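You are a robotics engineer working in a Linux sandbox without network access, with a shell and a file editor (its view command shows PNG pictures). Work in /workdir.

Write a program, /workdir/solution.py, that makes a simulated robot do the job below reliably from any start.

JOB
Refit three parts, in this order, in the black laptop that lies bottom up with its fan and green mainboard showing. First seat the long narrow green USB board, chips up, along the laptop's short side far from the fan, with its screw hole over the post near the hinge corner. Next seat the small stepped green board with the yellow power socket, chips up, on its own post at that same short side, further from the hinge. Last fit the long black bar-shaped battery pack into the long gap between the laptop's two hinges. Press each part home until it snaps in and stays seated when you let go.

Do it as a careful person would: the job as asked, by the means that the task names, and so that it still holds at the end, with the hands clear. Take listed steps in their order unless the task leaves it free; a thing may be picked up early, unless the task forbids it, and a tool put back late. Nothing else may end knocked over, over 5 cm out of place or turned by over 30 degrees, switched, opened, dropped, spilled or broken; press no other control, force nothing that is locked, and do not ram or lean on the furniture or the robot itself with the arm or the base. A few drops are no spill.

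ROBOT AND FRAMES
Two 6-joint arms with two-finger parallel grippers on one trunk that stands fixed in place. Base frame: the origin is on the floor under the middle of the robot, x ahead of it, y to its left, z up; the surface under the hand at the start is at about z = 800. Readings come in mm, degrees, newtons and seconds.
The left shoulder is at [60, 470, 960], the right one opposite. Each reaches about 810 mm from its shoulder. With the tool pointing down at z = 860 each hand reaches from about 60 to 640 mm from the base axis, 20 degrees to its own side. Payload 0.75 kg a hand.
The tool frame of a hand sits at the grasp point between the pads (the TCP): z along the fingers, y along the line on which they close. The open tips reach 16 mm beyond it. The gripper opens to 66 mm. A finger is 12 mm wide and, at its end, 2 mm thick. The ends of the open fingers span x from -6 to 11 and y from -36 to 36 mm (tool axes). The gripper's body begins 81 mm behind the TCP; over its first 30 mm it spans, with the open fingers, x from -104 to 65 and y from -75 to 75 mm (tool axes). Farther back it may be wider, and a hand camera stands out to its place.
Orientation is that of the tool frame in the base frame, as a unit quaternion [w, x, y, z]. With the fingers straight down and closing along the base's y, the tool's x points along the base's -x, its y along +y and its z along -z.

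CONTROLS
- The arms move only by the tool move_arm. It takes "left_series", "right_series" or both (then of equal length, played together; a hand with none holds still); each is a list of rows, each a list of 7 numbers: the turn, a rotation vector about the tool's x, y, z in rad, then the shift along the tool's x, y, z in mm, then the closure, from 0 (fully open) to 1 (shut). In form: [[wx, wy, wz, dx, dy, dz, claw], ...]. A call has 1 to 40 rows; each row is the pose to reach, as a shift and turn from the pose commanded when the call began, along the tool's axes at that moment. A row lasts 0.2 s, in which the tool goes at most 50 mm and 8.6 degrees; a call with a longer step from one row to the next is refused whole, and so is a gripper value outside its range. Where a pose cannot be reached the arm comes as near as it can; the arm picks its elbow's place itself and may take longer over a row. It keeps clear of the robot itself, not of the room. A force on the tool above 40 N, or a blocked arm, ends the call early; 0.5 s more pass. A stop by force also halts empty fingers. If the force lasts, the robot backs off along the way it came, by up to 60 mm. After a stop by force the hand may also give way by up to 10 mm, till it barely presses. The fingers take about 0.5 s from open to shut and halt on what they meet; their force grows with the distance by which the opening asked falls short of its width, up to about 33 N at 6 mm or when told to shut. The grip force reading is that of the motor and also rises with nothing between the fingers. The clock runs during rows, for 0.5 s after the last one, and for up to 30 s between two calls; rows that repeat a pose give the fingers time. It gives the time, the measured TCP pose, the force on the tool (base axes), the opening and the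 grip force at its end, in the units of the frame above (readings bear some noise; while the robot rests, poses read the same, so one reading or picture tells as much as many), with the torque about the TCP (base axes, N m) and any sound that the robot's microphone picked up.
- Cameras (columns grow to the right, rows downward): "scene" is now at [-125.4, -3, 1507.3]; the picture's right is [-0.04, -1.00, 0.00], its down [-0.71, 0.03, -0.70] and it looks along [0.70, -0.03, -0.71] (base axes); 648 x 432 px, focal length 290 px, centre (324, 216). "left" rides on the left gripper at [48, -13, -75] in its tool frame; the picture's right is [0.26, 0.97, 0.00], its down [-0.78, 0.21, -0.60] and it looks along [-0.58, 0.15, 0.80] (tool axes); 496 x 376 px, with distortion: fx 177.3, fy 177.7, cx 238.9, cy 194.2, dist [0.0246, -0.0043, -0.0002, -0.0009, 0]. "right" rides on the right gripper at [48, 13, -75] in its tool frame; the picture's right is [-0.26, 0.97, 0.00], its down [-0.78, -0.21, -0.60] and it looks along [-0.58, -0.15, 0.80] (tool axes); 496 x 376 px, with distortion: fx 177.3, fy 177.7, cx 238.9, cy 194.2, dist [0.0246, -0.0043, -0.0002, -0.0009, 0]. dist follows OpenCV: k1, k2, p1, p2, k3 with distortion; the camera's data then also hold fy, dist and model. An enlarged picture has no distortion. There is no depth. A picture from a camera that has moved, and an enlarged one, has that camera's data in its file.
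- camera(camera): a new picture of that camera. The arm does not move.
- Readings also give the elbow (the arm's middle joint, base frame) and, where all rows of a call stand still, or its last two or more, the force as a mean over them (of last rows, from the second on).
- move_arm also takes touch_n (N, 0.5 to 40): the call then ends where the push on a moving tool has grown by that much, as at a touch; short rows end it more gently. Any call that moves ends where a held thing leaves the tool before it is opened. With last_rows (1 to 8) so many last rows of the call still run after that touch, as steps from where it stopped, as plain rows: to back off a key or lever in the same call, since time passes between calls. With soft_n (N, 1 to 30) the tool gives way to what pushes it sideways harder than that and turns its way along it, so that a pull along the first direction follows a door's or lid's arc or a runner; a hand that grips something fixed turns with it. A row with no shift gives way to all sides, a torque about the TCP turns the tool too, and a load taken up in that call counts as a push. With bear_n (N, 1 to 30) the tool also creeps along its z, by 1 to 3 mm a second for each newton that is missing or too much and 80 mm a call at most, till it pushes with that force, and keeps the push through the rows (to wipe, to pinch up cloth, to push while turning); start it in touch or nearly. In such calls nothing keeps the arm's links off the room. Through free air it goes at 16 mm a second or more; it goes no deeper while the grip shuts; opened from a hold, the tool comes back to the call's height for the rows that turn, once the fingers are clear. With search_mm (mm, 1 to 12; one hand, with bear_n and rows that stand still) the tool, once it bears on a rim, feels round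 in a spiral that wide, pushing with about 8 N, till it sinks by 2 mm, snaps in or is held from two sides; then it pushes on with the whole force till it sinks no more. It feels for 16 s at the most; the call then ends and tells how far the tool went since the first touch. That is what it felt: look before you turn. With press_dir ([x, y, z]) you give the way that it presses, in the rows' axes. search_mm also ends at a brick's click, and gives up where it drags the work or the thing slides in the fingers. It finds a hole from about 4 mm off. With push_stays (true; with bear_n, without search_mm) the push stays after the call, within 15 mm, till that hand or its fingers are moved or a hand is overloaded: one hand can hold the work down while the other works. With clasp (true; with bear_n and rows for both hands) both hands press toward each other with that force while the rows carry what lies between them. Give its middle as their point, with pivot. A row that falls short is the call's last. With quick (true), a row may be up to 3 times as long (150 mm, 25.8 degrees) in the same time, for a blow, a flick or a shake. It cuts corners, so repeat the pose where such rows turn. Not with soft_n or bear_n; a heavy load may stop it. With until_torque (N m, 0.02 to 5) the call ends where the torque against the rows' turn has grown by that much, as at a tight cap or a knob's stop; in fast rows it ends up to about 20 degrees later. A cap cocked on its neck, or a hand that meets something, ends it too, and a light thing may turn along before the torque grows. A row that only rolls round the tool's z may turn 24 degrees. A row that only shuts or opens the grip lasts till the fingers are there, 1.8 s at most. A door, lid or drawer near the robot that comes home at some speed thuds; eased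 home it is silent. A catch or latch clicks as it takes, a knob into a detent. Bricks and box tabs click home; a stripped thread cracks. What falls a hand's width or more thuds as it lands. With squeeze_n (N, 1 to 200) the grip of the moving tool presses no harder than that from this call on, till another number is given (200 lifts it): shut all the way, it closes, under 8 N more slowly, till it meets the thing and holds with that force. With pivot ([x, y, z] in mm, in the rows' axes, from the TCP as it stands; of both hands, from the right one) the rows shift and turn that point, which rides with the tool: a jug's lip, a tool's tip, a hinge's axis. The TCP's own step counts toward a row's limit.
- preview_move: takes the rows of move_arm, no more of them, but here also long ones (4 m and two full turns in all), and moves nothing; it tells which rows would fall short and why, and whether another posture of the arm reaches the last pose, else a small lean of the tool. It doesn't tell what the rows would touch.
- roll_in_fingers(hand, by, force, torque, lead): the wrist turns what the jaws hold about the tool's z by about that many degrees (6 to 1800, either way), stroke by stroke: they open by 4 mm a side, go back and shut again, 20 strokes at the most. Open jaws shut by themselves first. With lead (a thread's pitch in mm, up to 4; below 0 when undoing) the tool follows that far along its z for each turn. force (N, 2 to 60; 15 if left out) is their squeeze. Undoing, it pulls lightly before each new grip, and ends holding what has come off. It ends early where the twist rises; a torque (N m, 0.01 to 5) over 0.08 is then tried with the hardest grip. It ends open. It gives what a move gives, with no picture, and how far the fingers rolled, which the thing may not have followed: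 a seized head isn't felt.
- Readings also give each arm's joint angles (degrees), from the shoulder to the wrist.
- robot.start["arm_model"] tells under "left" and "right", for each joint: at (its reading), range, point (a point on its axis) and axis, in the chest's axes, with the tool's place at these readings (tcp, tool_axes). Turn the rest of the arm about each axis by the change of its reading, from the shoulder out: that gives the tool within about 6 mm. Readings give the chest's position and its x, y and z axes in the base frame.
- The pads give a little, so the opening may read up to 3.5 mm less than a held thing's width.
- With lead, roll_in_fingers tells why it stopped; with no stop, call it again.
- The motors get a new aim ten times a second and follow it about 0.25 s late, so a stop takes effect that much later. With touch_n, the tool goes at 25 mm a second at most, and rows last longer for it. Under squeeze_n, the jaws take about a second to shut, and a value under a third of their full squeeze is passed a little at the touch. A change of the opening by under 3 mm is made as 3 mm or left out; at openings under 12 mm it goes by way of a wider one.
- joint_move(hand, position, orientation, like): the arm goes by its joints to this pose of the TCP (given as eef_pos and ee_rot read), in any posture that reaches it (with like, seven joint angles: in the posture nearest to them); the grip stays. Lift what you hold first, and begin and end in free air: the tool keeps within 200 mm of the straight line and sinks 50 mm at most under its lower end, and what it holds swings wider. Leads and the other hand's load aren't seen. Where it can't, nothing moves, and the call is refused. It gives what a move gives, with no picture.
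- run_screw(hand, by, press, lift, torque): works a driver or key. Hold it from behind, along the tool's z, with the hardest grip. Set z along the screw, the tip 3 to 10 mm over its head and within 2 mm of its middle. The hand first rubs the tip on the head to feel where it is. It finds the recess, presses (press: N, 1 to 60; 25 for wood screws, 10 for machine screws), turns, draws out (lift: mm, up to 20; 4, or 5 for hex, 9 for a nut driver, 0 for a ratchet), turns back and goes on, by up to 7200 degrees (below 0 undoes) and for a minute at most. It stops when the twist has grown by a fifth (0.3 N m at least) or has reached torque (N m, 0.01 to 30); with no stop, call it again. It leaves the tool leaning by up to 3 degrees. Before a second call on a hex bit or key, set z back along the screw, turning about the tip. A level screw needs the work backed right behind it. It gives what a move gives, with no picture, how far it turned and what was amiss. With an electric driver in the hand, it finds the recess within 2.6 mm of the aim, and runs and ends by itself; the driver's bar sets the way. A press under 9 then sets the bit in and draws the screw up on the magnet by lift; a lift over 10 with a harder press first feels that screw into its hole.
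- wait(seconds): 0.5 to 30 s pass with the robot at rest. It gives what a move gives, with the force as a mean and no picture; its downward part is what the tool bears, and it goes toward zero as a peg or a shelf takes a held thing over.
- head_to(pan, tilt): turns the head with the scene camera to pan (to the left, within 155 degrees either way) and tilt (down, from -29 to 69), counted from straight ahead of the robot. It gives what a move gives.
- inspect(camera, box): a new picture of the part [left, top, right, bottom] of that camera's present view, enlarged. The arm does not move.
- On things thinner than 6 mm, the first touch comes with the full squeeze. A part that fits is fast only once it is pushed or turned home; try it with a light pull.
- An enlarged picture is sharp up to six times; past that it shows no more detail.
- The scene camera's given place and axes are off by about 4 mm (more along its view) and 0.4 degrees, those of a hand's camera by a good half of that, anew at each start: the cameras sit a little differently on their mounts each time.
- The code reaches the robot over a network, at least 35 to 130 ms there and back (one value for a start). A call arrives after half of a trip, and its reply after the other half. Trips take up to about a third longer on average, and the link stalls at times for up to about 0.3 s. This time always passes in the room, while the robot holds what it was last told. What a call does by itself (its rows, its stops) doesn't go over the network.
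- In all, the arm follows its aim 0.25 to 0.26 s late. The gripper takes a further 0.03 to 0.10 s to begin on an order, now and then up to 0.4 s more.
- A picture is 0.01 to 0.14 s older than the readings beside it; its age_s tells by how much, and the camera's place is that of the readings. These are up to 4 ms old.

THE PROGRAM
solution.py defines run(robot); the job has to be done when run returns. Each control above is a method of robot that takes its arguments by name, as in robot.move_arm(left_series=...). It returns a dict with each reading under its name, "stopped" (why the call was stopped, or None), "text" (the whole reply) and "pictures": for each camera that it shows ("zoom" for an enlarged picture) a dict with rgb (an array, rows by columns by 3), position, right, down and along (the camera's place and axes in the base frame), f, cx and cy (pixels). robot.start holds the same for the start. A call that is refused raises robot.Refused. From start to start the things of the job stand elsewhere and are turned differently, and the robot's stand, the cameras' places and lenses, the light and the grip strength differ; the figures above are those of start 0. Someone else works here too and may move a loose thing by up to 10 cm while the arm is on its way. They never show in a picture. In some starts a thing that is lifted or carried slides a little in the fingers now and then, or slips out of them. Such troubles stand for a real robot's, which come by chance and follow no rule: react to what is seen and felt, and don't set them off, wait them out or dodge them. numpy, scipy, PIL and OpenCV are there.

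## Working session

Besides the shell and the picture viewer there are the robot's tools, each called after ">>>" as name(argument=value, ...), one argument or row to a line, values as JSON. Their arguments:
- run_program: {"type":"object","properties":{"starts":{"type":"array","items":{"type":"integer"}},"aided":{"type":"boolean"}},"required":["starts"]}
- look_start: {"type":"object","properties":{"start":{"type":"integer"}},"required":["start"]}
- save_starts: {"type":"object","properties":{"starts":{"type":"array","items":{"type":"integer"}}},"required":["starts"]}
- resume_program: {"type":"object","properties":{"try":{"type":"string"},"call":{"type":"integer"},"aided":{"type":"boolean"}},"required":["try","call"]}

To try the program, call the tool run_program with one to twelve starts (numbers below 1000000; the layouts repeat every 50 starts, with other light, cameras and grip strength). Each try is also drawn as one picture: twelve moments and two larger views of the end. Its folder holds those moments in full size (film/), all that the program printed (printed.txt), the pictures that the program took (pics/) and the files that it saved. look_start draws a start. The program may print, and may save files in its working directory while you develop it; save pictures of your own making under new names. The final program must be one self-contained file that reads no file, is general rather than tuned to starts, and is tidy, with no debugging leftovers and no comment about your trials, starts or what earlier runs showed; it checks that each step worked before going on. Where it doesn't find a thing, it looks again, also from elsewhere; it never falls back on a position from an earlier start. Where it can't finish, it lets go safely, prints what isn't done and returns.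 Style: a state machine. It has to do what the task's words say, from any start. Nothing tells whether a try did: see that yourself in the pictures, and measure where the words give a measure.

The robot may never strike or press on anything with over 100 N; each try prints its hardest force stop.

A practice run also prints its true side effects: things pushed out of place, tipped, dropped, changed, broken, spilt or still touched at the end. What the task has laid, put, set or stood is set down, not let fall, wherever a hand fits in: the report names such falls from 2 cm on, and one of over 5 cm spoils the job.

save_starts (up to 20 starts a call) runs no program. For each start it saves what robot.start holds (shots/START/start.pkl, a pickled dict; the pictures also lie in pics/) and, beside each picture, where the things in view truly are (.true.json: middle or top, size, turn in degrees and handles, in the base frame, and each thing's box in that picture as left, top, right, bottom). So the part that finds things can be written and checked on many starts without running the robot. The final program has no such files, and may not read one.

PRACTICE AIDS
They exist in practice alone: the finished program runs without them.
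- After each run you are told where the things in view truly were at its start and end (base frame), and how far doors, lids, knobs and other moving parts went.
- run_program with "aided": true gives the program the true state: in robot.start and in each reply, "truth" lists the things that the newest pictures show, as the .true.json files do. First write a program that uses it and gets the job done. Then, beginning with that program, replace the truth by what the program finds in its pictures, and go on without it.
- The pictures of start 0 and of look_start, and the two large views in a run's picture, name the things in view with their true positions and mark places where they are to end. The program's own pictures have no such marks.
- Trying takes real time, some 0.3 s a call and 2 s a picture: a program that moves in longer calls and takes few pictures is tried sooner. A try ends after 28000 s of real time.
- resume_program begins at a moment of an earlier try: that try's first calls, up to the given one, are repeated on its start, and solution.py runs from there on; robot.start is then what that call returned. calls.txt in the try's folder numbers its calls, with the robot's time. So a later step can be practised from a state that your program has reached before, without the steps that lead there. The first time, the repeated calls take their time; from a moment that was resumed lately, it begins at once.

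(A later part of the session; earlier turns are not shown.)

```bash
cd /workdir; wc -l src/*.py; cat src/e_job.py
```

```text
   68 src/a_head.py
   90 src/b_shapes.py
  195 src/c_vision.py
  238 src/d_arm.py
  505 src/e_job.py
   67 src/exp1.py
   22 src/exp2.py
   60 src/exp3.py
   24 src/exp4.py
   20 src/exp5.py
   32 src/exp6.py
    8 src/x_cant.py
   69 src/x_debug.py
   16 src/x_drop.py
   12 src/x_off.py
 1426 total


# ---------------------------------------------------------------- the things

class Thing:
    """Something that the cameras can recognise by its drawing."""

    SURE, LEAST = 0.78, 0.6     # shares of its edges: enough to search no further, enough to believe

    def __init__(self, name, shapes, spacing):
        self.name, self.grain = name, 0.7 * spacing
        self.model, self.sketch = Model(shapes, spacing), Model(shapes, 3 * spacing)

    def find(self, picture, guess, spread, **options):
        share, place = self.match(picture, guess, spread, **options)
        if share < self.LEAST:
            raise Trouble(f"the {self.name} is not where it was")
        return place

    def match(self, picture, guess, spread, prior=None, span=10, turn=8):
        """The share of its edges that a picture confirms, and its place; the search widens while that is poor."""
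        share, place = refine(picture, self.model, guess, spread, prior)
        chance = np.random.default_rng(0)
        for trial in range(43):
            if share > self.SURE or trial >= 3 and share > self.LEAST + 0.1:
                break
            if trial < 3:
                start = self.shifted(picture, guess, self.model.centre, (0, 7, -7)[trial], 0, 0)
                starts = search(picture, self.sketch, start, span, turn, self.grain)
            elif trial % 4 == 3:
                start = self.shifted(picture, guess, self.model.centre, *chance.normal(0, (7, 8, 8)))
                starts = search(picture, self.sketch, start, span, turn, self.grain, keep=1)
            else:
                starts = [self.shifted(picture, place, chance.choice(self.model.points), *chance.normal(0, (7, 6, 6)))]
            for start in starts:
                fit = refine(picture, self.model, start, LOOSE, reaches=(10, 8, 6, 4, 3, 2, 2))
                if fit[0] > share + 0.03:
                    share, place = fit
        return share, place

    @staticmethod
    def shifted(picture, place, pivot, height, about_x, about_y):
        """A place tilted about a pivot and raised along the line of sight through it."""
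        toward = picture.camera[:3, 3] - apply(place, pivot)
        tilted = place @ pose(pivot) @ tilt(about_x, about_y) @ pose(-pivot)
        return pose(toward * height / max(toward[2], 50)) @ tilted


class Part(Thing):
    """A thing to be fitted, and how to handle it."""

    def __init__(self, name, shapes, spacing, *, seat, hulls, toe, yaw, lean, opening, width, spot, play, push, zoom):
        super().__init__(name, shapes, spacing)
        self.seat = seat                                    # its frame in the laptop
        self.hulls = [corners(*hull) for hull in hulls]     # boxes round it, the body first
        self.toe, self.yaw, self.lean = toe, yaw, lean      # where and how the fingers take it
        self.opening, self.width = opening, width           # the grip before and after shutting
        self.spot = spot                                    # where a fingertip can press it
        self.play = play                                    # how far off its seat it may come down
        self.push = push                                    # the hardest push through the grip, in N
        self.zoom = zoom                                    # of a picture that shows it with enough of the laptop
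        foot = pose((*toe[:2], 0))                          # a board may be let go canted, which lengthens the reach
        self.cants = [foot @ tilt(*cant) @ inv(foot) for cant in (CANTS[:1] if push else CANTS)]

    def misfit(self, error):
        """How far, sideways and upward, it is from its seat at this error."""
        shifts = apply(error, self.hulls[0]) - self.hulls[0]
        centre = shifts.mean(axis=0)
        return max(np.hypot(*centre[:2]), 0.6 * np.hypot(*shifts[:, :2].T).max()), centre[2]


LOOSE, KNOWN = (8, 8, 8, 5, 5, 5), (3, 3, 2, 1.5, 1.5, 3)
CANTS = ((0, 0), (4, 0), (-4, 0), (8, 0), (-8, 0), (8, -3), (-8, -3), (12, -3), (-12, -3))
LAPTOP = Thing("laptop", LAPTOP_SHAPES, 2)
LAPTOP_SIZE, LAPTOP_FLOOR, LAPTOP_RIM, LAPTOP_TOP = np.array([118, 170]), 12, 15.5, 18
PARTS = [
    # The boards sit so near the laptop's rim that the fingers have to let go of them before the press.
    Part("USB board", USB_SHAPES, 1, seat=flat(-78.15, -142.35, 12.7), hulls=[(-33, 80, -28, 9, 0, 5)],
         toe=(-9, -19.4, 2.6), yaw=0, lean=35, opening=23, width=13, spot=(28, -10, 1), play=1.2, push=0, zoom=1.3),
    Part("power socket board", JACK_SHAPES, 0.7, seat=flat(40.75, -143.85, 10.3), hulls=[(-40, 5, -25, 5, 0, 6)],
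         toe=(-32, -13.7, 2.9), yaw=0, lean=35, opening=30, width=19.4, spot=(-22, -10, 5.3), play=1.1, push=0, zoom=1.3),
    # The battery is lowered a little off the wall of its gap.
    Part("battery pack", BATTERY_SHAPES, 1, seat=flat(-109, -0.3, 7.2),
         hulls=[(-10, 10, -114, 114, 0, 18), (0, 26, 1, 25, 4, 12)],
         toe=(0, -5, 8), yaw=-90, lean=25, opening=36, width=18.5, spot=(0, 0, 18), play=0.8, push=25, zoom=1.05),
]


# ---------------------------------------------------------------- the job

class Job:
    """The state machine: each state does one step, checks it and returns the next state."""

    PARKS = {"left": (430, 380, 1040), "right": (430, -330, 1040)}
    VIEWS = ((480, -170), (450, 170))
    BERTHS = np.array([flat(x, -LAPTOP_SIZE[1] - 30, 0) for x in (-90, -40, 10)])
    ATTEMPTS = 10           # setbacks borne for one part
    TOUCH = 9               # N; an upward force reading beyond the joints' friction
    EASY = 48               # degrees; the elbow's bend from which the arm is not near its stretch
    DETOUR = 10             # degrees of that bend which a change of hands has to gain
    CARRY = LAPTOP_TOP + 14

    def __init__(self, robot):
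        self.link = Link(robot)
        self.arms = {side: Arm(self.link, side) for side in self.PARKS}
        self.arm = self.arms["right"]
        self.todo = list(PARTS)
        self.surveyed = {}      # rough places of the things
        self.laptop = None      # the laptop, the present part and the table under it by the working hand's camera
        self.place = None
        self.ground = None
        self.grasp_pose = None  # the tool in the part's frame, as planned
        self.held = None        # the part in the tool's frame, while it is gripped
        self.cant = None        # how it is tilted over its seat
        self.berth = None       # where on the table the part can be laid down
        self.relayed = False    # whether it is on its way to the other hand
        self.pressed = False
        self.setbacks = 0

    @property
    def part(self):
        return self.todo[0]

    @property
    def seat(self):
        return self.laptop @ self.part.seat

    @property
    def snapped(self):
        return self.link.sounds[-1:] == ["snap"]

    def run(self):
        state = self.prepare
        while state:
            try:
                state = state()
            except Trouble as trouble:
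                self.set_back(f"{state.__name__}: {trouble}")
                state = self.recover if self.setbacks < self.ATTEMPTS + 5 else None
        print("Not done: " + ", ".join(part.name for part in self.todo) if self.todo else "All three parts are seated.")

    def set_back(self, reason):
        print(reason)
        self.setbacks += 1

    # ---- states

    def prepare(self):
        """Take both hands out of the head camera's way and measure their cameras."""
        for arm in self.arms.values():
            for lean in (55, 65, 45):
                self.park(arm, lean)
                if arm.calibrate():
                    break
        return self.survey

    def survey(self):
        """Find the laptop and the parts with the head camera."""
        self.link("head_to", pan=(0, 12, -12)[self.setbacks % 3], tilt=50)
        camera = camera_frame(self.link("camera", camera="scene")["pictures"]["scene"])

        def look(point, zoom):
            return self.link.enlarge("scene", camera, point, zoom)

        for thing in (LAPTOP, *self.todo):
            stops = [(500, 30, 2)] if thing is LAPTOP else [(*stop, 5) for stop in self.last_seen(thing)]
            stops += [(*view, 3) for view in self.VIEWS]
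            if not any(self.spot(thing, look, *stop) for stop in stops):
                if thing is LAPTOP:
                    raise Trouble("the laptop is not in sight")
                if thing is self.part:
                    return self.seek
            self.laptop = self.surveyed[LAPTOP]
        return self.plan

    def seek(self):
        """Look for the part from close by, with the hands' cameras."""
        for x, y in (*self.last_seen(self.part), self.seat[:2, 3], *self.VIEWS):
            views = [(arm, flat(x, y, TABLE + 90, arm.bearing((x, y)) + turn) @ hand((-50, 0, 0), 0, 35))
                     for arm in self.arms.values() for turn in (-30, 30)]
            arm, view = max(views, key=lambda option: option[0].bend(option[1]))
            if not arm.bend(view):
                continue
            self.change_to(arm)
            arm.swing(view)
            arm.grip(66)
            if self.spot(self.part, lambda point, zoom: arm.look(point, zoom / 3), x, y, 4.5):
                return self.plan
        raise Trouble(f"the {self.part.name} is not in sight")

    def plan(self):
        """Choose the arm and its lean; where no arm reaches both the part and its seat, choose a place between."""
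        if self.part not in self.surveyed:
            return self.recover
        self.laptop, self.place = self.surveyed[LAPTOP], self.surveyed[self.part]
        merit, arm, self.grasp_pose = self.choose_grasp(self.place, self.seat, self.part.cants)
        self.relayed, self.pressed = False, False
        for berth in self.laptop @ self.BERTHS:
            if merit < self.EASY - self.DETOUR:
                first = self.choose_grasp(self.place, berth, self.part.cants[:1])
                second = self.choose_grasp(berth, self.seat, self.part.cants)
                detour = min(first[0], second[0]) - self.DETOUR
                if detour > merit:
                    merit, (_, arm, self.grasp_pose), self.berth, self.relayed = detour, first, berth, True
        if merit < 1:
            raise Trouble(f"the {self.part.name} is out of reach")
        self.change_to(arm)
        return self.approach

    def approach(self):
        """Bring the hand over the part and find it with the hand's camera."""
        arm, part = self.arm, self.part
        grasp = self.place @ self.grasp_pose
        arm.swing(arm.above(grasp, 110))
        arm.move(arm.above(grasp, 55))
        arm.grip(part.opening + 20)
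        picture = arm.look(apply(self.place, part.model.centre), 1.8)
        self.place = part.find(picture, self.place, LOOSE, span=45, turn=15)
        return self.grasp if self.on_table() else self.inspect

    def grasp(self):
        """Lower the open fingers round the part and shut them."""
        arm, part = self.arm, self.part
        arm.grip(part.opening)
        self.steer(self.sight_grasp, clear=8, tolerance=1.6, heights=(-0.9, 0.9))
        arm.grip(0)
        if abs(arm.opening - part.width) > 2.6:
            raise Trouble(f"the fingers missed the {part.name}")
        self.sight_grasp()
        self.held = inv(arm.pose) @ self.place
        ground = self.place if self.on_table() else self.laptop
        self.ground = ground @ flat(*(inv(ground) @ arm.pose)[:2, 3], 0, -heading(ground))
        if self.on_table() and not self.relayed:
            self.berth = self.place
        elif self.berth is None:
            self.berth = self.laptop @ self.BERTHS[0]
        return self.lay_down if self.relayed else self.carry

    def carry(self):
        """Bring the part over its seat."""
        over = up(self.CARRY) @ self.level(self.seat)
        self.transport(over @ self.choose_cant(over) @ inv(self.held))
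        return self.land

    def land(self):
        """Lower the part on to its seat and, if it bears that, push it home through the grip."""
        part, self.cant, self.pressed = self.part, None, False
        for tries_left in (2, 1, 0):
            self.steer(self.sight_seat, clear=6, tolerance=part.play, heights=(-5, 2))
            if not part.push or self.push(part.push) or not tries_left:
                break
            self.arm.move(self.arm.above(self.arm.pose, 8), step=4)
        return self.release

    def release(self):
        """Let go and rise."""
        arm = self.arm
        self.place, self.held = arm.pose @ self.held, None
        arm.grip(self.part.opening)
        arm.move(arm.above(arm.pose, 25), step=6)
        return self.inspect

    def inspect(self):
        """With the hand off the part, decide whether it is done, needs a press or has to be laid anew."""
        self.arm.grip(self.part.opening + 10)
        self.surveyed[self.part] = self.place
        across, height = self.sight_lying()
        if self.snapped:
            if across > 3 or height > 3:
                raise Trouble(f"the {self.part.name} was heard to snap in but is not seen in its seat")
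            return self.next_part
        square = abs(heading(inv(self.seat) @ self.place)) < 4 + self.setbacks
        if across < 2.5 and height < 4 and square and not self.pressed:
            return self.press
        self.set_back(f"the {self.part.name} has to be laid anew")
        self.grasp_pose = self.choose_grasp(self.place, self.seat, self.part.cants, [self.arm])[2]
        return self.grasp if self.setbacks < self.ATTEMPTS else self.finish

    def press(self):
        """Press the part home with the shut fingertips."""
        arm, part = self.arm, self.part
        self.pressed = True
        tip = self.choose_tip()
        arm.settle(up(15) @ self.place @ tip)
        self.sight_lying()
        arm.grip(0)
        arm.settle(up(6) @ self.place @ tip)
        for height in (3, 0, -2):
            if arm.force[2] < self.TOUCH and not self.snapped:
                arm.nudge(up(height) @ self.place @ tip)
        self.push(25)
        arm.move(arm.above(arm.pose, 25), step=6)
        return self.inspect

    def next_part(self):
        self.todo.pop(0)
        self.link.sounds.clear()
        self.setbacks, self.berth = 0, None
        self.arm.move(self.arm.above(self.arm.pose, 60))
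        return self.plan if self.todo else self.finish

    def lay_down(self):
        """Set the held part down on the table."""
        arm = self.arm
        goal = self.level(self.berth) @ self.grasp_pose
        goal = up(-self.clearance(goal)) @ goal
        self.transport(goal)
        arm.settle(up(10) @ goal)
        for height in range(6, -16, -2):
            if arm.force[2] < self.TOUCH:
                arm.nudge(up(height) @ goal)
        self.surveyed[self.part], self.held = arm.pose @ self.held, None
        return self.recover

    def recover(self):
        """Get the hand free and look at everything anew."""
        arm = self.arm
        if self.held is not None:
            if arm.opening > self.part.width - 4 and self.setbacks < self.ATTEMPTS + 2:
                return self.release if self.snapped else self.lay_down
            self.surveyed[self.part], self.held = arm.pose @ self.held, None
        self.withdraw(arm)
        return self.survey if self.todo and self.setbacks < self.ATTEMPTS else self.finish

    def finish(self):
        """Take the hands clear."""
        for arm in self.arms.values():
            self.withdraw(arm)

    # ---- moves that the states share

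    def park(self, arm, lean=55):
        arm.swing(flat(*self.PARKS[arm.side], 180) @ tilt(180, -lean))

    def withdraw(self, arm):
        """Take a hand from wherever it is to its parking place."""
        if arm.pose[2, 3] < TABLE + 60:
            arm.grip(arm.opening + 7)
            arm.move(arm.above(arm.pose, 30), step=8)
        if arm.pose[2, 3] < TABLE + 120:
            arm.move(arm.above(arm.pose, 60))
        self.park(arm)

    def change_to(self, arm):
        if arm is not self.arm:
            self.withdraw(self.arm)
            self.arm = arm

    def transport(self, goal):
        """Lift the held part just clear of the laptop and bring the tool over a goal."""
        arm = self.arm
        arm.move(arm.above(arm.pose, max(self.CARRY - self.clearance(arm.pose), 0)), step=8)
        self.check_grip()
        arm.move(up(self.CARRY - self.clearance(goal)) @ goal, step=20)
        self.check_grip()

    def steer(self, sight, clear, tolerance, heights):
        """Come down on the goal that sight measures; below the height clear, only while in line with it."""
        arm = self.arm
        for count in range(30):
            goal, across, height = sight()
            slack = 1 + count / 20
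            touching = height < clear and arm.force[2] > self.TOUCH
            down = heights[0] * slack < height < heights[1] * slack + (1 if touching else 0)
            if self.snapped or down and across < tolerance * slack:
                return
            if height > clear + 14:
                arm.settle(up(clear + 8) @ goal)
            elif height > clear + 3 or across > 3 * tolerance or touching:
                arm.settle(up(clear) @ goal)
            elif across > tolerance * slack:
                arm.nudge(up(max(height, 3.5)) @ goal)
            else:
                arm.nudge(up(max(height - 3, 0)) @ goal)
        raise Trouble("the hand does not come down where it should")

    def push(self, force):
        """Press down ever harder until the part snaps in, then ease off; tells whether it did."""
        arm, aim, down = self.arm, self.arm.aim, -self.laptop[:3, 2]
        for newtons in range(4, force + 1, 3):
            if self.snapped or np.linalg.norm(arm.force) > 33:
                break
            arm.lean_on(aim, newtons * down)
        arm.lean_on(aim, 2 * down)
        return self.snapped

    # ---- choices and checks

    def over_laptop(self, point, margin=0):
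        return np.all(np.abs(apply(inv(self.laptop), point)[:2]) < LAPTOP_SIZE + margin)

    def on_table(self):
        """Whether the part lies flat and clear of the laptop."""
        centre = apply(self.place, self.part.model.centre)
        return self.place[2, 2] > np.cos(np.radians(11)) and not self.over_laptop(centre, 12)

    def level(self, place):
        """The frame on the table under a place, level as the working hand sees it."""
        return flat(*(place - self.ground)[:2, 3], 0) @ self.ground @ flat(0, 0, 0, heading(place))

    def clearance(self, tool):
        """How high the held part's lowest corner is over the table at a tool pose."""
        return apply(inv(self.level(tool)) @ tool @ self.held, self.part.hulls[0])[:, 2].min()

    def ease(self, arm, *tools, joints=None):
        """The elbow's least bend through some tool poses; 0 where out of reach or the gripper's body would touch."""
        for tool in tools:
            heel = apply(tool, HEEL)
            if apply(inv(self.laptop), heel)[2] < 4 + LAPTOP_TOP * self.over_laptop(heel, 8):
                return 0.0
        return arm.bend(*tools, joints=joints)

    def choose_grasp(self, start, end, cants, arms=None):
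        """The merit, arm and grasp that best take the part from one place to another."""
        part, options = self.part, []
        rolls = (0, 6, -6, 12, -12) if self.setbacks else (0,)
        for arm, lean, roll in product(arms or self.arms.values(), (15, 25, 30, 35, 38, 41), rolls):
            grasp = hand(part.toe, part.yaw, lean, roll)
            for cant in cants:
                ease = self.ease(arm, start @ grasp, up(2) @ end @ cant @ grasp)
                cost = angle(cant) + 2 * abs(roll) + abs(lean - part.lean) / 20
                options.append((min(ease, self.EASY) - cost + ease / 1000, arm, grasp))
                if ease > self.EASY or not self.ease(arm, start @ grasp):
                    break
        return max(options, key=lambda option: option[0])

    def choose_cant(self, seat):
        """The least tilt of the held part over its seat that the arm's reach asks for."""
        part, arm = self.part, self.arm
        eases = [self.ease(arm, up(2) @ seat @ cant @ inv(self.held), joints=arm.joints) for cant in part.cants]
        if not any(eases):
            raise Trouble(f"the {part.name} cannot be brought to its seat as it is held")
        return part.cants[np.argmax(np.minimum(eases, self.EASY) - [angle(cant) for cant in part.cants])]

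    def choose_tip(self):
        """The tool's pose, in the part's frame, in which the arm best presses it."""
        part, arm, options = self.part, self.arm, []
        for turn, lean in product(range(-50, 51, 10), (part.lean, 40, 44, 47)):
            tip = hand(part.spot, part.yaw + turn, lean)
            ease = self.ease(arm, self.seat @ tip, joints=arm.joints)
            options.append((min(ease, self.EASY + 10) - abs(turn) / 10 - lean / 3, tip))
        return max(options, key=lambda option: option[0])[1]

    def check_grip(self):
        if self.arm.opening < self.part.width - 4:
            raise Trouble(f"the {self.part.name} has slipped out")

    # ---- looks

    def last_seen(self, thing):
        return [apply(self.surveyed[thing], thing.model.centre)[:2]] if thing in self.surveyed else []

    def spot(self, thing, look, x, y, zoom):
        """Search the view round x, y for a thing and note its place; tells whether it is there."""
        whole = thing is LAPTOP
        view = look((x, y, TABLE), zoom)
        for option in search(view, thing.sketch, flat(x, y, TABLE), 850 / zoom, 180, 3 if whole else 1.5):
            picture = look(apply(option, thing.model.centre), 4 if whole else 6)
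            share, place = thing.match(picture, option, LOOSE, span=6)
            if share > thing.LEAST:
                eye, centre = picture.camera[:3, 3], apply(place, thing.model.centre)
                height = TABLE + thing.model.centre[2] + (0 if whole else LAPTOP_FLOOR * self.over_laptop(centre))
                centre = eye + (centre - eye) * (height - eye[2]) / (centre - eye)[2]
                self.surveyed[thing] = flat(*centre, heading(place)) @ pose(-thing.model.centre)
                return True
        return False

    def sight_grasp(self):
        """Look at the part; gives the tool's goal and how far, sideways and upward, the fingers are from it."""
        arm, part = self.arm, self.part
        self.place = part.find(arm.look(apply(self.place, part.model.centre), 1.6), self.place, KNOWN)
        miss = apply(inv(self.place) @ arm.pose, TOE) - apply(self.grasp_pose, TOE)
        return self.place @ self.grasp_pose, np.hypot(*miss[:2]), miss[2]

    def sight_both(self, guess, prior=None):
        """Measure the part and the laptop in one picture."""
        part = self.part
        middle = apply(guess, part.model.centre)
        inward = self.laptop[:3, 3] - middle
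        picture = self.arm.look(middle + 18 * inward / np.linalg.norm(inward), part.zoom)
        self.place = part.find(picture, guess, KNOWN, prior=prior)
        for hull in part.hulls:
            picture.hide(apply(self.place, hull))
        self.laptop = LAPTOP.find(picture, self.laptop, LOOSE, span=45)

    def sight_seat(self):
        """Look at the held part; gives the tool's goal and how far, sideways and upward, the part is from its seat."""
        self.check_grip()
        self.sight_both(self.arm.pose @ self.held)
        part, self.held = self.part, inv(self.arm.pose) @ self.place
        if self.cant is None:
            self.cant = self.choose_cant(self.seat)
        tips = apply(part.seat @ self.cant @ inv(self.held), [TOE + (0, side * part.width / 2, 0) for side in (1, -1)])
        rise = max(LAPTOP_RIM - tips[:, 2].min(), -apply(self.cant, part.hulls[0])[:, 2].min())
        goal = self.seat @ up(rise) @ self.cant
        return goal @ inv(self.held), *part.misfit(inv(goal) @ self.place)

    def sight_lying(self):
        """Look at the part where it lies; gives how far, sideways and upward, it is from its seat."""
        self.sight_both(self.place, prior=self.seat)
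        return self.part.misfit(inv(self.seat) @ self.place)


def run(robot):
    Job(robot).run()
```

```bash
cd /workdir; cat src/a_head.py src/d_arm.py; cat lg ss mk
```

```text
"""Refits the USB board, the power socket board and the battery pack in the opened laptop.

The head camera finds the things. The hand cameras then measure part and laptop in one picture, by fitting drawings of
their edges, so that the arms' own errors drop out. A part counts as done when it was heard to snap in and is seen in
its seat with the hand off it. Lengths are in mm; a frame is a 4 x 4 matrix.
"""
import re
from itertools import product

import cv2
import numpy as np
from scipy.spatial.transform import Rotation

TABLE = 800.0
inv = np.linalg.inv


class Trouble(Exception):
    """A step did not do what it should."""


# ---------------------------------------------------------------- frames

def rot(vector):
    return Rotation.from_rotvec(vector).as_matrix()


def rotvec(frame):
    return Rotation.from_matrix(frame[:3, :3]).as_rotvec()


def pose(position=(0, 0, 0), turn=np.eye(3)):
    frame = np.eye(4)
    frame[:3, :3], frame[:3, 3] = turn, position
    return frame


def flat(x, y, z, yaw=0.0):
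    return pose((x, y, z), rot((0, 0, np.radians(yaw))))


def up(height):
    return pose((0, 0, height))


def tilt(about_x, about_y):
    return pose(turn=rot(np.radians((about_x, 0, 0))) @ rot(np.radians((0, about_y, 0))))


def apply(frame, points):
    return np.asarray(points, float) @ frame[:3, :3].T + frame[:3, 3]


def heading(frame):
    return np.degrees(np.arctan2(frame[1, 0], frame[0, 0]))


def angle(frame):
    return np.degrees(np.linalg.norm(rotvec(frame)))


def blend(start, end, share):
    turn = start[:3, :3] @ rot(share * rotvec(inv(start) @ end))
    return pose(start[:3, 3] + share * (end[:3, 3] - start[:3, 3]), turn)


def corners(x0, x1, y0, y1, z0, z1):
    return np.array([(x, y, z) for x in (x0, x1) for y in (y0, y1) for z in (z0, z1)], float)


# ---------------------------------------------------------------- the robot

class Link:
    """The robot's controls, with a record of the snaps and pops that its microphone has heard."""

    def __init__(self, robot):
        self.robot, self.start, self.sounds = robot, robot.start, []

    def __call__(self, control, **arguments):
        try:
            reply = getattr(self.robot, control)(**arguments)
        except self.robot.Refused as refusal:
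            raise Trouble(f"{control} was refused: {refusal}")
        self.sounds += re.findall("snap|pop", str(reply.get("heard")))
        return reply

    def enlarge(self, name, camera, point, zoom):
        """An enlarged picture round a point, from the named camera that now has the given frame."""
        lens = self.start["pictures"][name]
        size = np.array(lens["rgb"].shape[1::-1])
        x, y, z = apply(inv(camera), point)
        half = size / zoom / 2
        middle = np.clip(np.array([x, y]) / max(z, 1) * lens["f"] + (lens["cx"], lens["cy"]), half, size - half)
        box = [int(edge) for edge in (*(middle - half), *(middle + half))]
        return Picture(self("inspect", camera=name, box=box)["pictures"]["zoom"])


TOE = np.array([-2.5, 0, 16])       # the fingertips' low corner, in tool axes
HEEL = np.array([-104, 0, -81])     # that of the gripper's body
FINGER_HULLS = (
    np.vstack([corners(-3.3, 8.3, -0.7, 2.6, 16.5, 16.5), corners(-21, 19, 3, 25, -35, -35)]),
    corners(-21, 22, 2, 29, -62, -31), corners(-30, 10, 2, 33, -85, -50))


def hand(toe, yaw, lean, roll=0):
    """A tool pose that leans, fingers first, toward yaw, with the camera in front and the tips' low corner at toe."""
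    return flat(*toe, yaw) @ tilt(roll, -lean) @ tilt(180, 0) @ pose(-TOE)


class Arm:
    """One arm: its kinematics, moves that lead the joints by their friction, and the hand's camera."""

    JOINTS = [0, 1, 3, 4, 5, 6]
    FRICTION = np.radians([0.12, 1.25, 0.4, 0.15, 0.2, 0.1])
    TREMOR = np.radians([0.08, 0.2, 0.25, 0.25, 0.2, 0.25])
    STIFFNESS = 1000 * np.array([100, 230, 230, 70, 80, 20])
    WEIGHTS = np.array([1, 1, 1, 200, 200, 200.0])
    MARGIN = np.radians(2)

    def __init__(self, link, side):
        self.link, self.side = link, side
        model, chest = link.start["arm_model"][side], np.array(link.start["chest position"])
        self.zero, self.limits = np.radians(model["at"])[self.JOINTS], np.radians(model["range"])[self.JOINTS]
        self.pivots = np.array(model["point"])[self.JOINTS] + chest
        self.axes = np.array(model["axis"])[self.JOINTS]
        self.axes /= np.linalg.norm(self.axes, axis=1)[:, None]
        self.home = pose(model["tcp"] + chest, Rotation.from_matrix(np.transpose(model["tool_axes"])).as_matrix())
        self.note(link.start)
        self.aim, self.closure = self.joints.copy(), 0.0
        self.band = np.c_[np.zeros(6), self.FRICTION]
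        self.doubt = np.array([np.diag([0.02, 0.25 * friction]) ** 2 for friction in self.FRICTION])
        self.eye = inv(self.pose) @ camera_frame(link.start["pictures"][side])

    def forward(self, joints):
        """The tool's pose and its Jacobian."""
        frame, pivots, axes = np.eye(4), [], []
        for pivot, axis, turn in zip(self.pivots, self.axes, rot(self.axes * (joints - self.zero)[:, None])):
            pivots.append(apply(frame, pivot))
            axes.append(frame[:3, :3] @ axis)
            frame = frame @ pose(pivot - turn @ pivot, turn)
        frame = frame @ self.home
        return frame, np.vstack([np.cross(axes, frame[:3, 3] - np.array(pivots)).T, np.transpose(axes)])

    def solve(self, target, joints, rounds=40):
        """Joint angles for a tool pose near the given ones, or None."""
        for _ in range(rounds):
            frame, jacobian = self.forward(joints)
            miss = np.r_[target[:3, 3] - frame[:3, 3], rotvec(target @ inv(frame))] * self.WEIGHTS
            if np.abs(miss).max() < 0.01:
                return joints
            jacobian *= self.WEIGHTS[:, None]
            step = np.linalg.solve(jacobian.T @ jacobian + np.eye(6) * (1 + 0.05 * miss @ miss), jacobian.T @ miss)
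            joints = np.clip(joints + step, *self.limits.T)
        return None

    def bearing(self, point):
        """The direction from the shoulder to a point, in degrees."""
        x, y = point - self.pivots[1, :2]
        return np.degrees(np.arctan2(y, x))

    def posture(self, target):
        """Elbow-up joint angles for a tool pose, or None."""
        waist = np.radians(self.bearing(target[:2, 3])) * self.axes[0, 2]
        for roll in (0, -2.2, 2.2):
            joints = self.solve(target, np.array([waist, 0.6, 1.3, 0, 1.1, roll]), 80)
            if joints is not None and joints[4] > 0:
                return joints
        return None

    def bend(self, *targets, joints=None):
        """The elbow's least bend in degrees on the way through some tool poses; 0 where that is out of reach."""
        least = np.pi
        for target in targets:
            joints = self.posture(target) if joints is None else self.solve(target, joints, 80)
            if joints is None or np.abs(self.limits - joints[:, None]).min() < self.MARGIN:
                return 0.0
            least = min(least, joints[2])
        return np.degrees(least)

    def above(self, target, height):
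        """A tool pose that much higher, and nearer to the shoulder as far as the reach asks for it."""
        turn, least = np.radians(self.bearing(target[:2, 3])), min(self.bend(target) - 2, 45)
        for back in (0, 0.15, 0.3, 0.6):
            higher = pose(height * np.array([-back * np.cos(turn), -back * np.sin(turn), 1])) @ target
            if self.bend(higher) > max(least, 0):
                break
        return higher

    def note(self, reply):
        self.opening = reply[self.side + "_grip_width"]
        self.force = np.array(reply.get(self.side + "_mean force", reply[self.side + "_wrist_force"]))
        joints = np.radians(reply[self.side + "_joint angles"])[self.JOINTS]
        frame, jacobian = self.forward(joints)
        self.joints = joints + np.linalg.pinv(jacobian[:3]) @ (reply[self.side + "_eef_pos"] - frame[:3, 3])
        self.pose = self.forward(self.joints)[0]

    def send(self, aims, rest=2):
        """Command a series of joint angles."""
        poses = [self.forward(self.aim)[0]]
        for aim in aims:
            last, target = poses[-1], self.forward(aim)[0]
            step = inv(last) @ target
            count = int(max(np.linalg.norm(step[:3, 3]) / 45, angle(step) / 8)) + 1
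            poses += [blend(last, target, (k + 1) / count) for k in range(count)]
        poses += poses[-1:] * rest
        for first in range(0, len(poses) - 1, 40):
            steps = [inv(poses[first]) @ target for target in poses[first + 1:first + 41]]
            rows = [[*rotvec(step).tolist(), *step[:3, 3].tolist(), float(self.closure)] for step in steps]
            reply = self.link("move_arm", **{self.side + "_series": rows})
            self.note(reply)
            if reply["stopped"]:
                self.aim = self.joints.copy()
                self.doubt[:, 0, 0] += (0.5 * self.FRICTION) ** 2
                raise Trouble(f"the {self.side} arm was stopped: {reply['stopped']}")
        self.aim = aims[-1]

    def follow(self, path):
        """Lead the joints along a series of angles, each by its friction band."""
        before, turned, way, aims = self.joints, self.joints, np.zeros(6), []
        for joints in path:
            moving = np.abs(joints - turned) > self.TREMOR / 4
            way, turned = np.where(moving, np.sign(joints - turned), way), np.where(moving, joints, turned)
            aims.append(joints + self.band[:, 0] + way * self.band[:, 1])
        self.send(aims)
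        self.learn(self.joints - before, way)

    def learn(self, travel, way):
        """Update each joint's band (middle, half width) from how far it trails its command."""
        self.doubt[:, 0, 0] += (0.05 * np.abs(travel).max()) ** 2 + (self.TREMOR / 3) ** 2
        for k, (band, doubt) in enumerate(zip(self.band, self.doubt)):
            row = np.array([1, way[k]])
            surprise = self.aim[k] - self.joints[k] - row @ band
            if way[k] and (abs(travel[k]) > 0.001 or surprise * way[k] > 0):
                gain = doubt @ row / (row @ doubt @ row + self.TREMOR[k] ** 2)
                band += gain * surprise
                doubt -= np.outer(gain, row @ doubt)
        self.band[:, 1] = np.clip(self.band[:, 1], 0.4 * self.FRICTION, 2 * self.FRICTION)

    def move(self, target, step=25.0):
        """Go straight to a tool pose."""
        change = inv(self.pose) @ target
        count = int(max(np.linalg.norm(change[:3, 3]) / step, angle(change) / min(7, step))) + 1
        path = [self.joints]
        for k in range(count):
            path.append(self.solve(blend(self.pose, target, (k + 1) / count), path[-1]))
            if path[-1] is None:
                raise Trouble("the way is out of reach")
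        self.follow(path[1:])

    def swing(self, target):
        """Go through free air to a far or much turned tool pose."""
        goal = self.posture(target)
        if goal is None:
            raise Trouble("the place is out of reach")
        count = int(np.max(np.abs(goal - self.joints) / np.radians([4, 4, 4, 7, 7, 7]))) + 1
        self.follow(np.linspace(self.joints, goal, count + 1)[1:])

    def nudge(self, target):
        """A small step toward a tool pose that leaves alone the joints that would gain little."""
        weights = np.array([1, 1, 0.6, 50, 50, 50])
        jacobian = self.forward(self.joints)[1] * weights[:, None]
        miss = np.r_[target[:3, 3] - self.pose[:3, 3], rotvec(target @ inv(self.pose))] * weights
        options = []
        for choice in range(64):
            used = jacobian * [choice >> k & 1 for k in range(6)]
            step = np.linalg.solve(used.T @ used + 100 * np.eye(6), used.T @ miss)
            options.append((np.sum((miss - used @ step) ** 2) + 0.25 * np.sum((used * self.TREMOR) ** 2), step))
        self.follow([self.joints + min(options, key=lambda option: option[0])[1]])

    def settle(self, target):
        """Go to a tool pose and correct until the readings agree with it."""
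        for _ in range(6):
            miss = target[:3, 3] - self.pose[:3, 3]
            if np.hypot(*miss[:2]) < 0.7 and abs(miss[2]) < 2 and angle(inv(self.pose) @ target) < 0.8:
                break
            if np.linalg.norm(miss) > 5:
                self.move(target, step=10)
            else:
                self.nudge(target)

    def lean_on(self, aim, force):
        """Add to a command what makes the joints' springs give this force at the tool."""
        self.send([aim + self.forward(self.joints)[1][:3].T @ force / self.STIFFNESS], rest=3)

    def grip(self, opening):
        self.closure = max(1 - opening / 66, 0)
        self.send([self.aim], rest=5)

    def look(self, point, zoom):
        """An enlarged picture round a point, with the fingers masked."""
        picture = self.link.enlarge(self.side, self.pose @ self.eye, point, zoom)
        picture.camera = self.pose @ self.eye
        for hull in FINGER_HULLS:
            for side in (1, -1):
                picture.hide(apply(self.pose, (hull + (0, self.opening / 2, 0)) * (1, side, 1)))
        return picture

    def calibrate(self):
        """Measure where the camera sits relative to the open fingertips; tells whether they were clearly seen."""
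        picture = self.link.enlarge(self.side, self.eye, (2.5, 0, 14), 2.2)
        picture.camera = self.eye
        share, tips = refine(picture, Fingers(self.opening), np.eye(4), (3, 3, 3, 0.1, 0.1, 0.1),
                             reaches=(24, 18, 12, 8, 5, 3, 2))
        if share > 0.7:
            self.eye = inv(tips) @ self.eye
        return share > 0.7
#!/bin/bash
# lg run start from to
sed 's/  */ /g; s/\[ /[/g; s/ \]/]/g; s/\. / /g; s/\.\]/]/g; s/power socket board/jack/; s/battery pack/bat/; s/USB board/usb/' runs/$1_start$2/log.txt | cut -c1-150 | awk -v a="$3" -v b="$4" 'a==""||$0~a{p=1} p&&b!=""&&$0~b{exit} p'
#!/bin/bash
r=$1; shift
for s in "$@"; do echo "#### $s"; ./lg $r $s | awk '/heard/{print "   snap"; next} /OFFSET|DROP|>>>|^plan|^tip|^end/{print; next} /^grasp_pose/{gp=$0} /^cant/{c=$0} /== release/{print "   rel("n"):",last,c; next} /== (carry|lay_down)/{if(ng)print "   grasp("ng"):",last,gp; ng=0; next} /== land/{n=0} /== grasp/{ng=0} /== inspect/{ins=1;next} / g /{ng++} / [sg] /{n++; if(ins){print "   lie:",$0; ins=0}; last=$0}' | sed 's/ F \[[^]]*\]//; s/ now .*//; s/land: the right arm was stopped: stopped in row/row/' | cut -c1-135; done
#!/bin/bash
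cd /workdir; cat src/{a_head,b_shapes,c_vision,d_arm,e_job}.py "$@" > solution.py; cp solution.py /tmp/sol_check.py; (cd /tmp; python3 -c "import sol_check")
```

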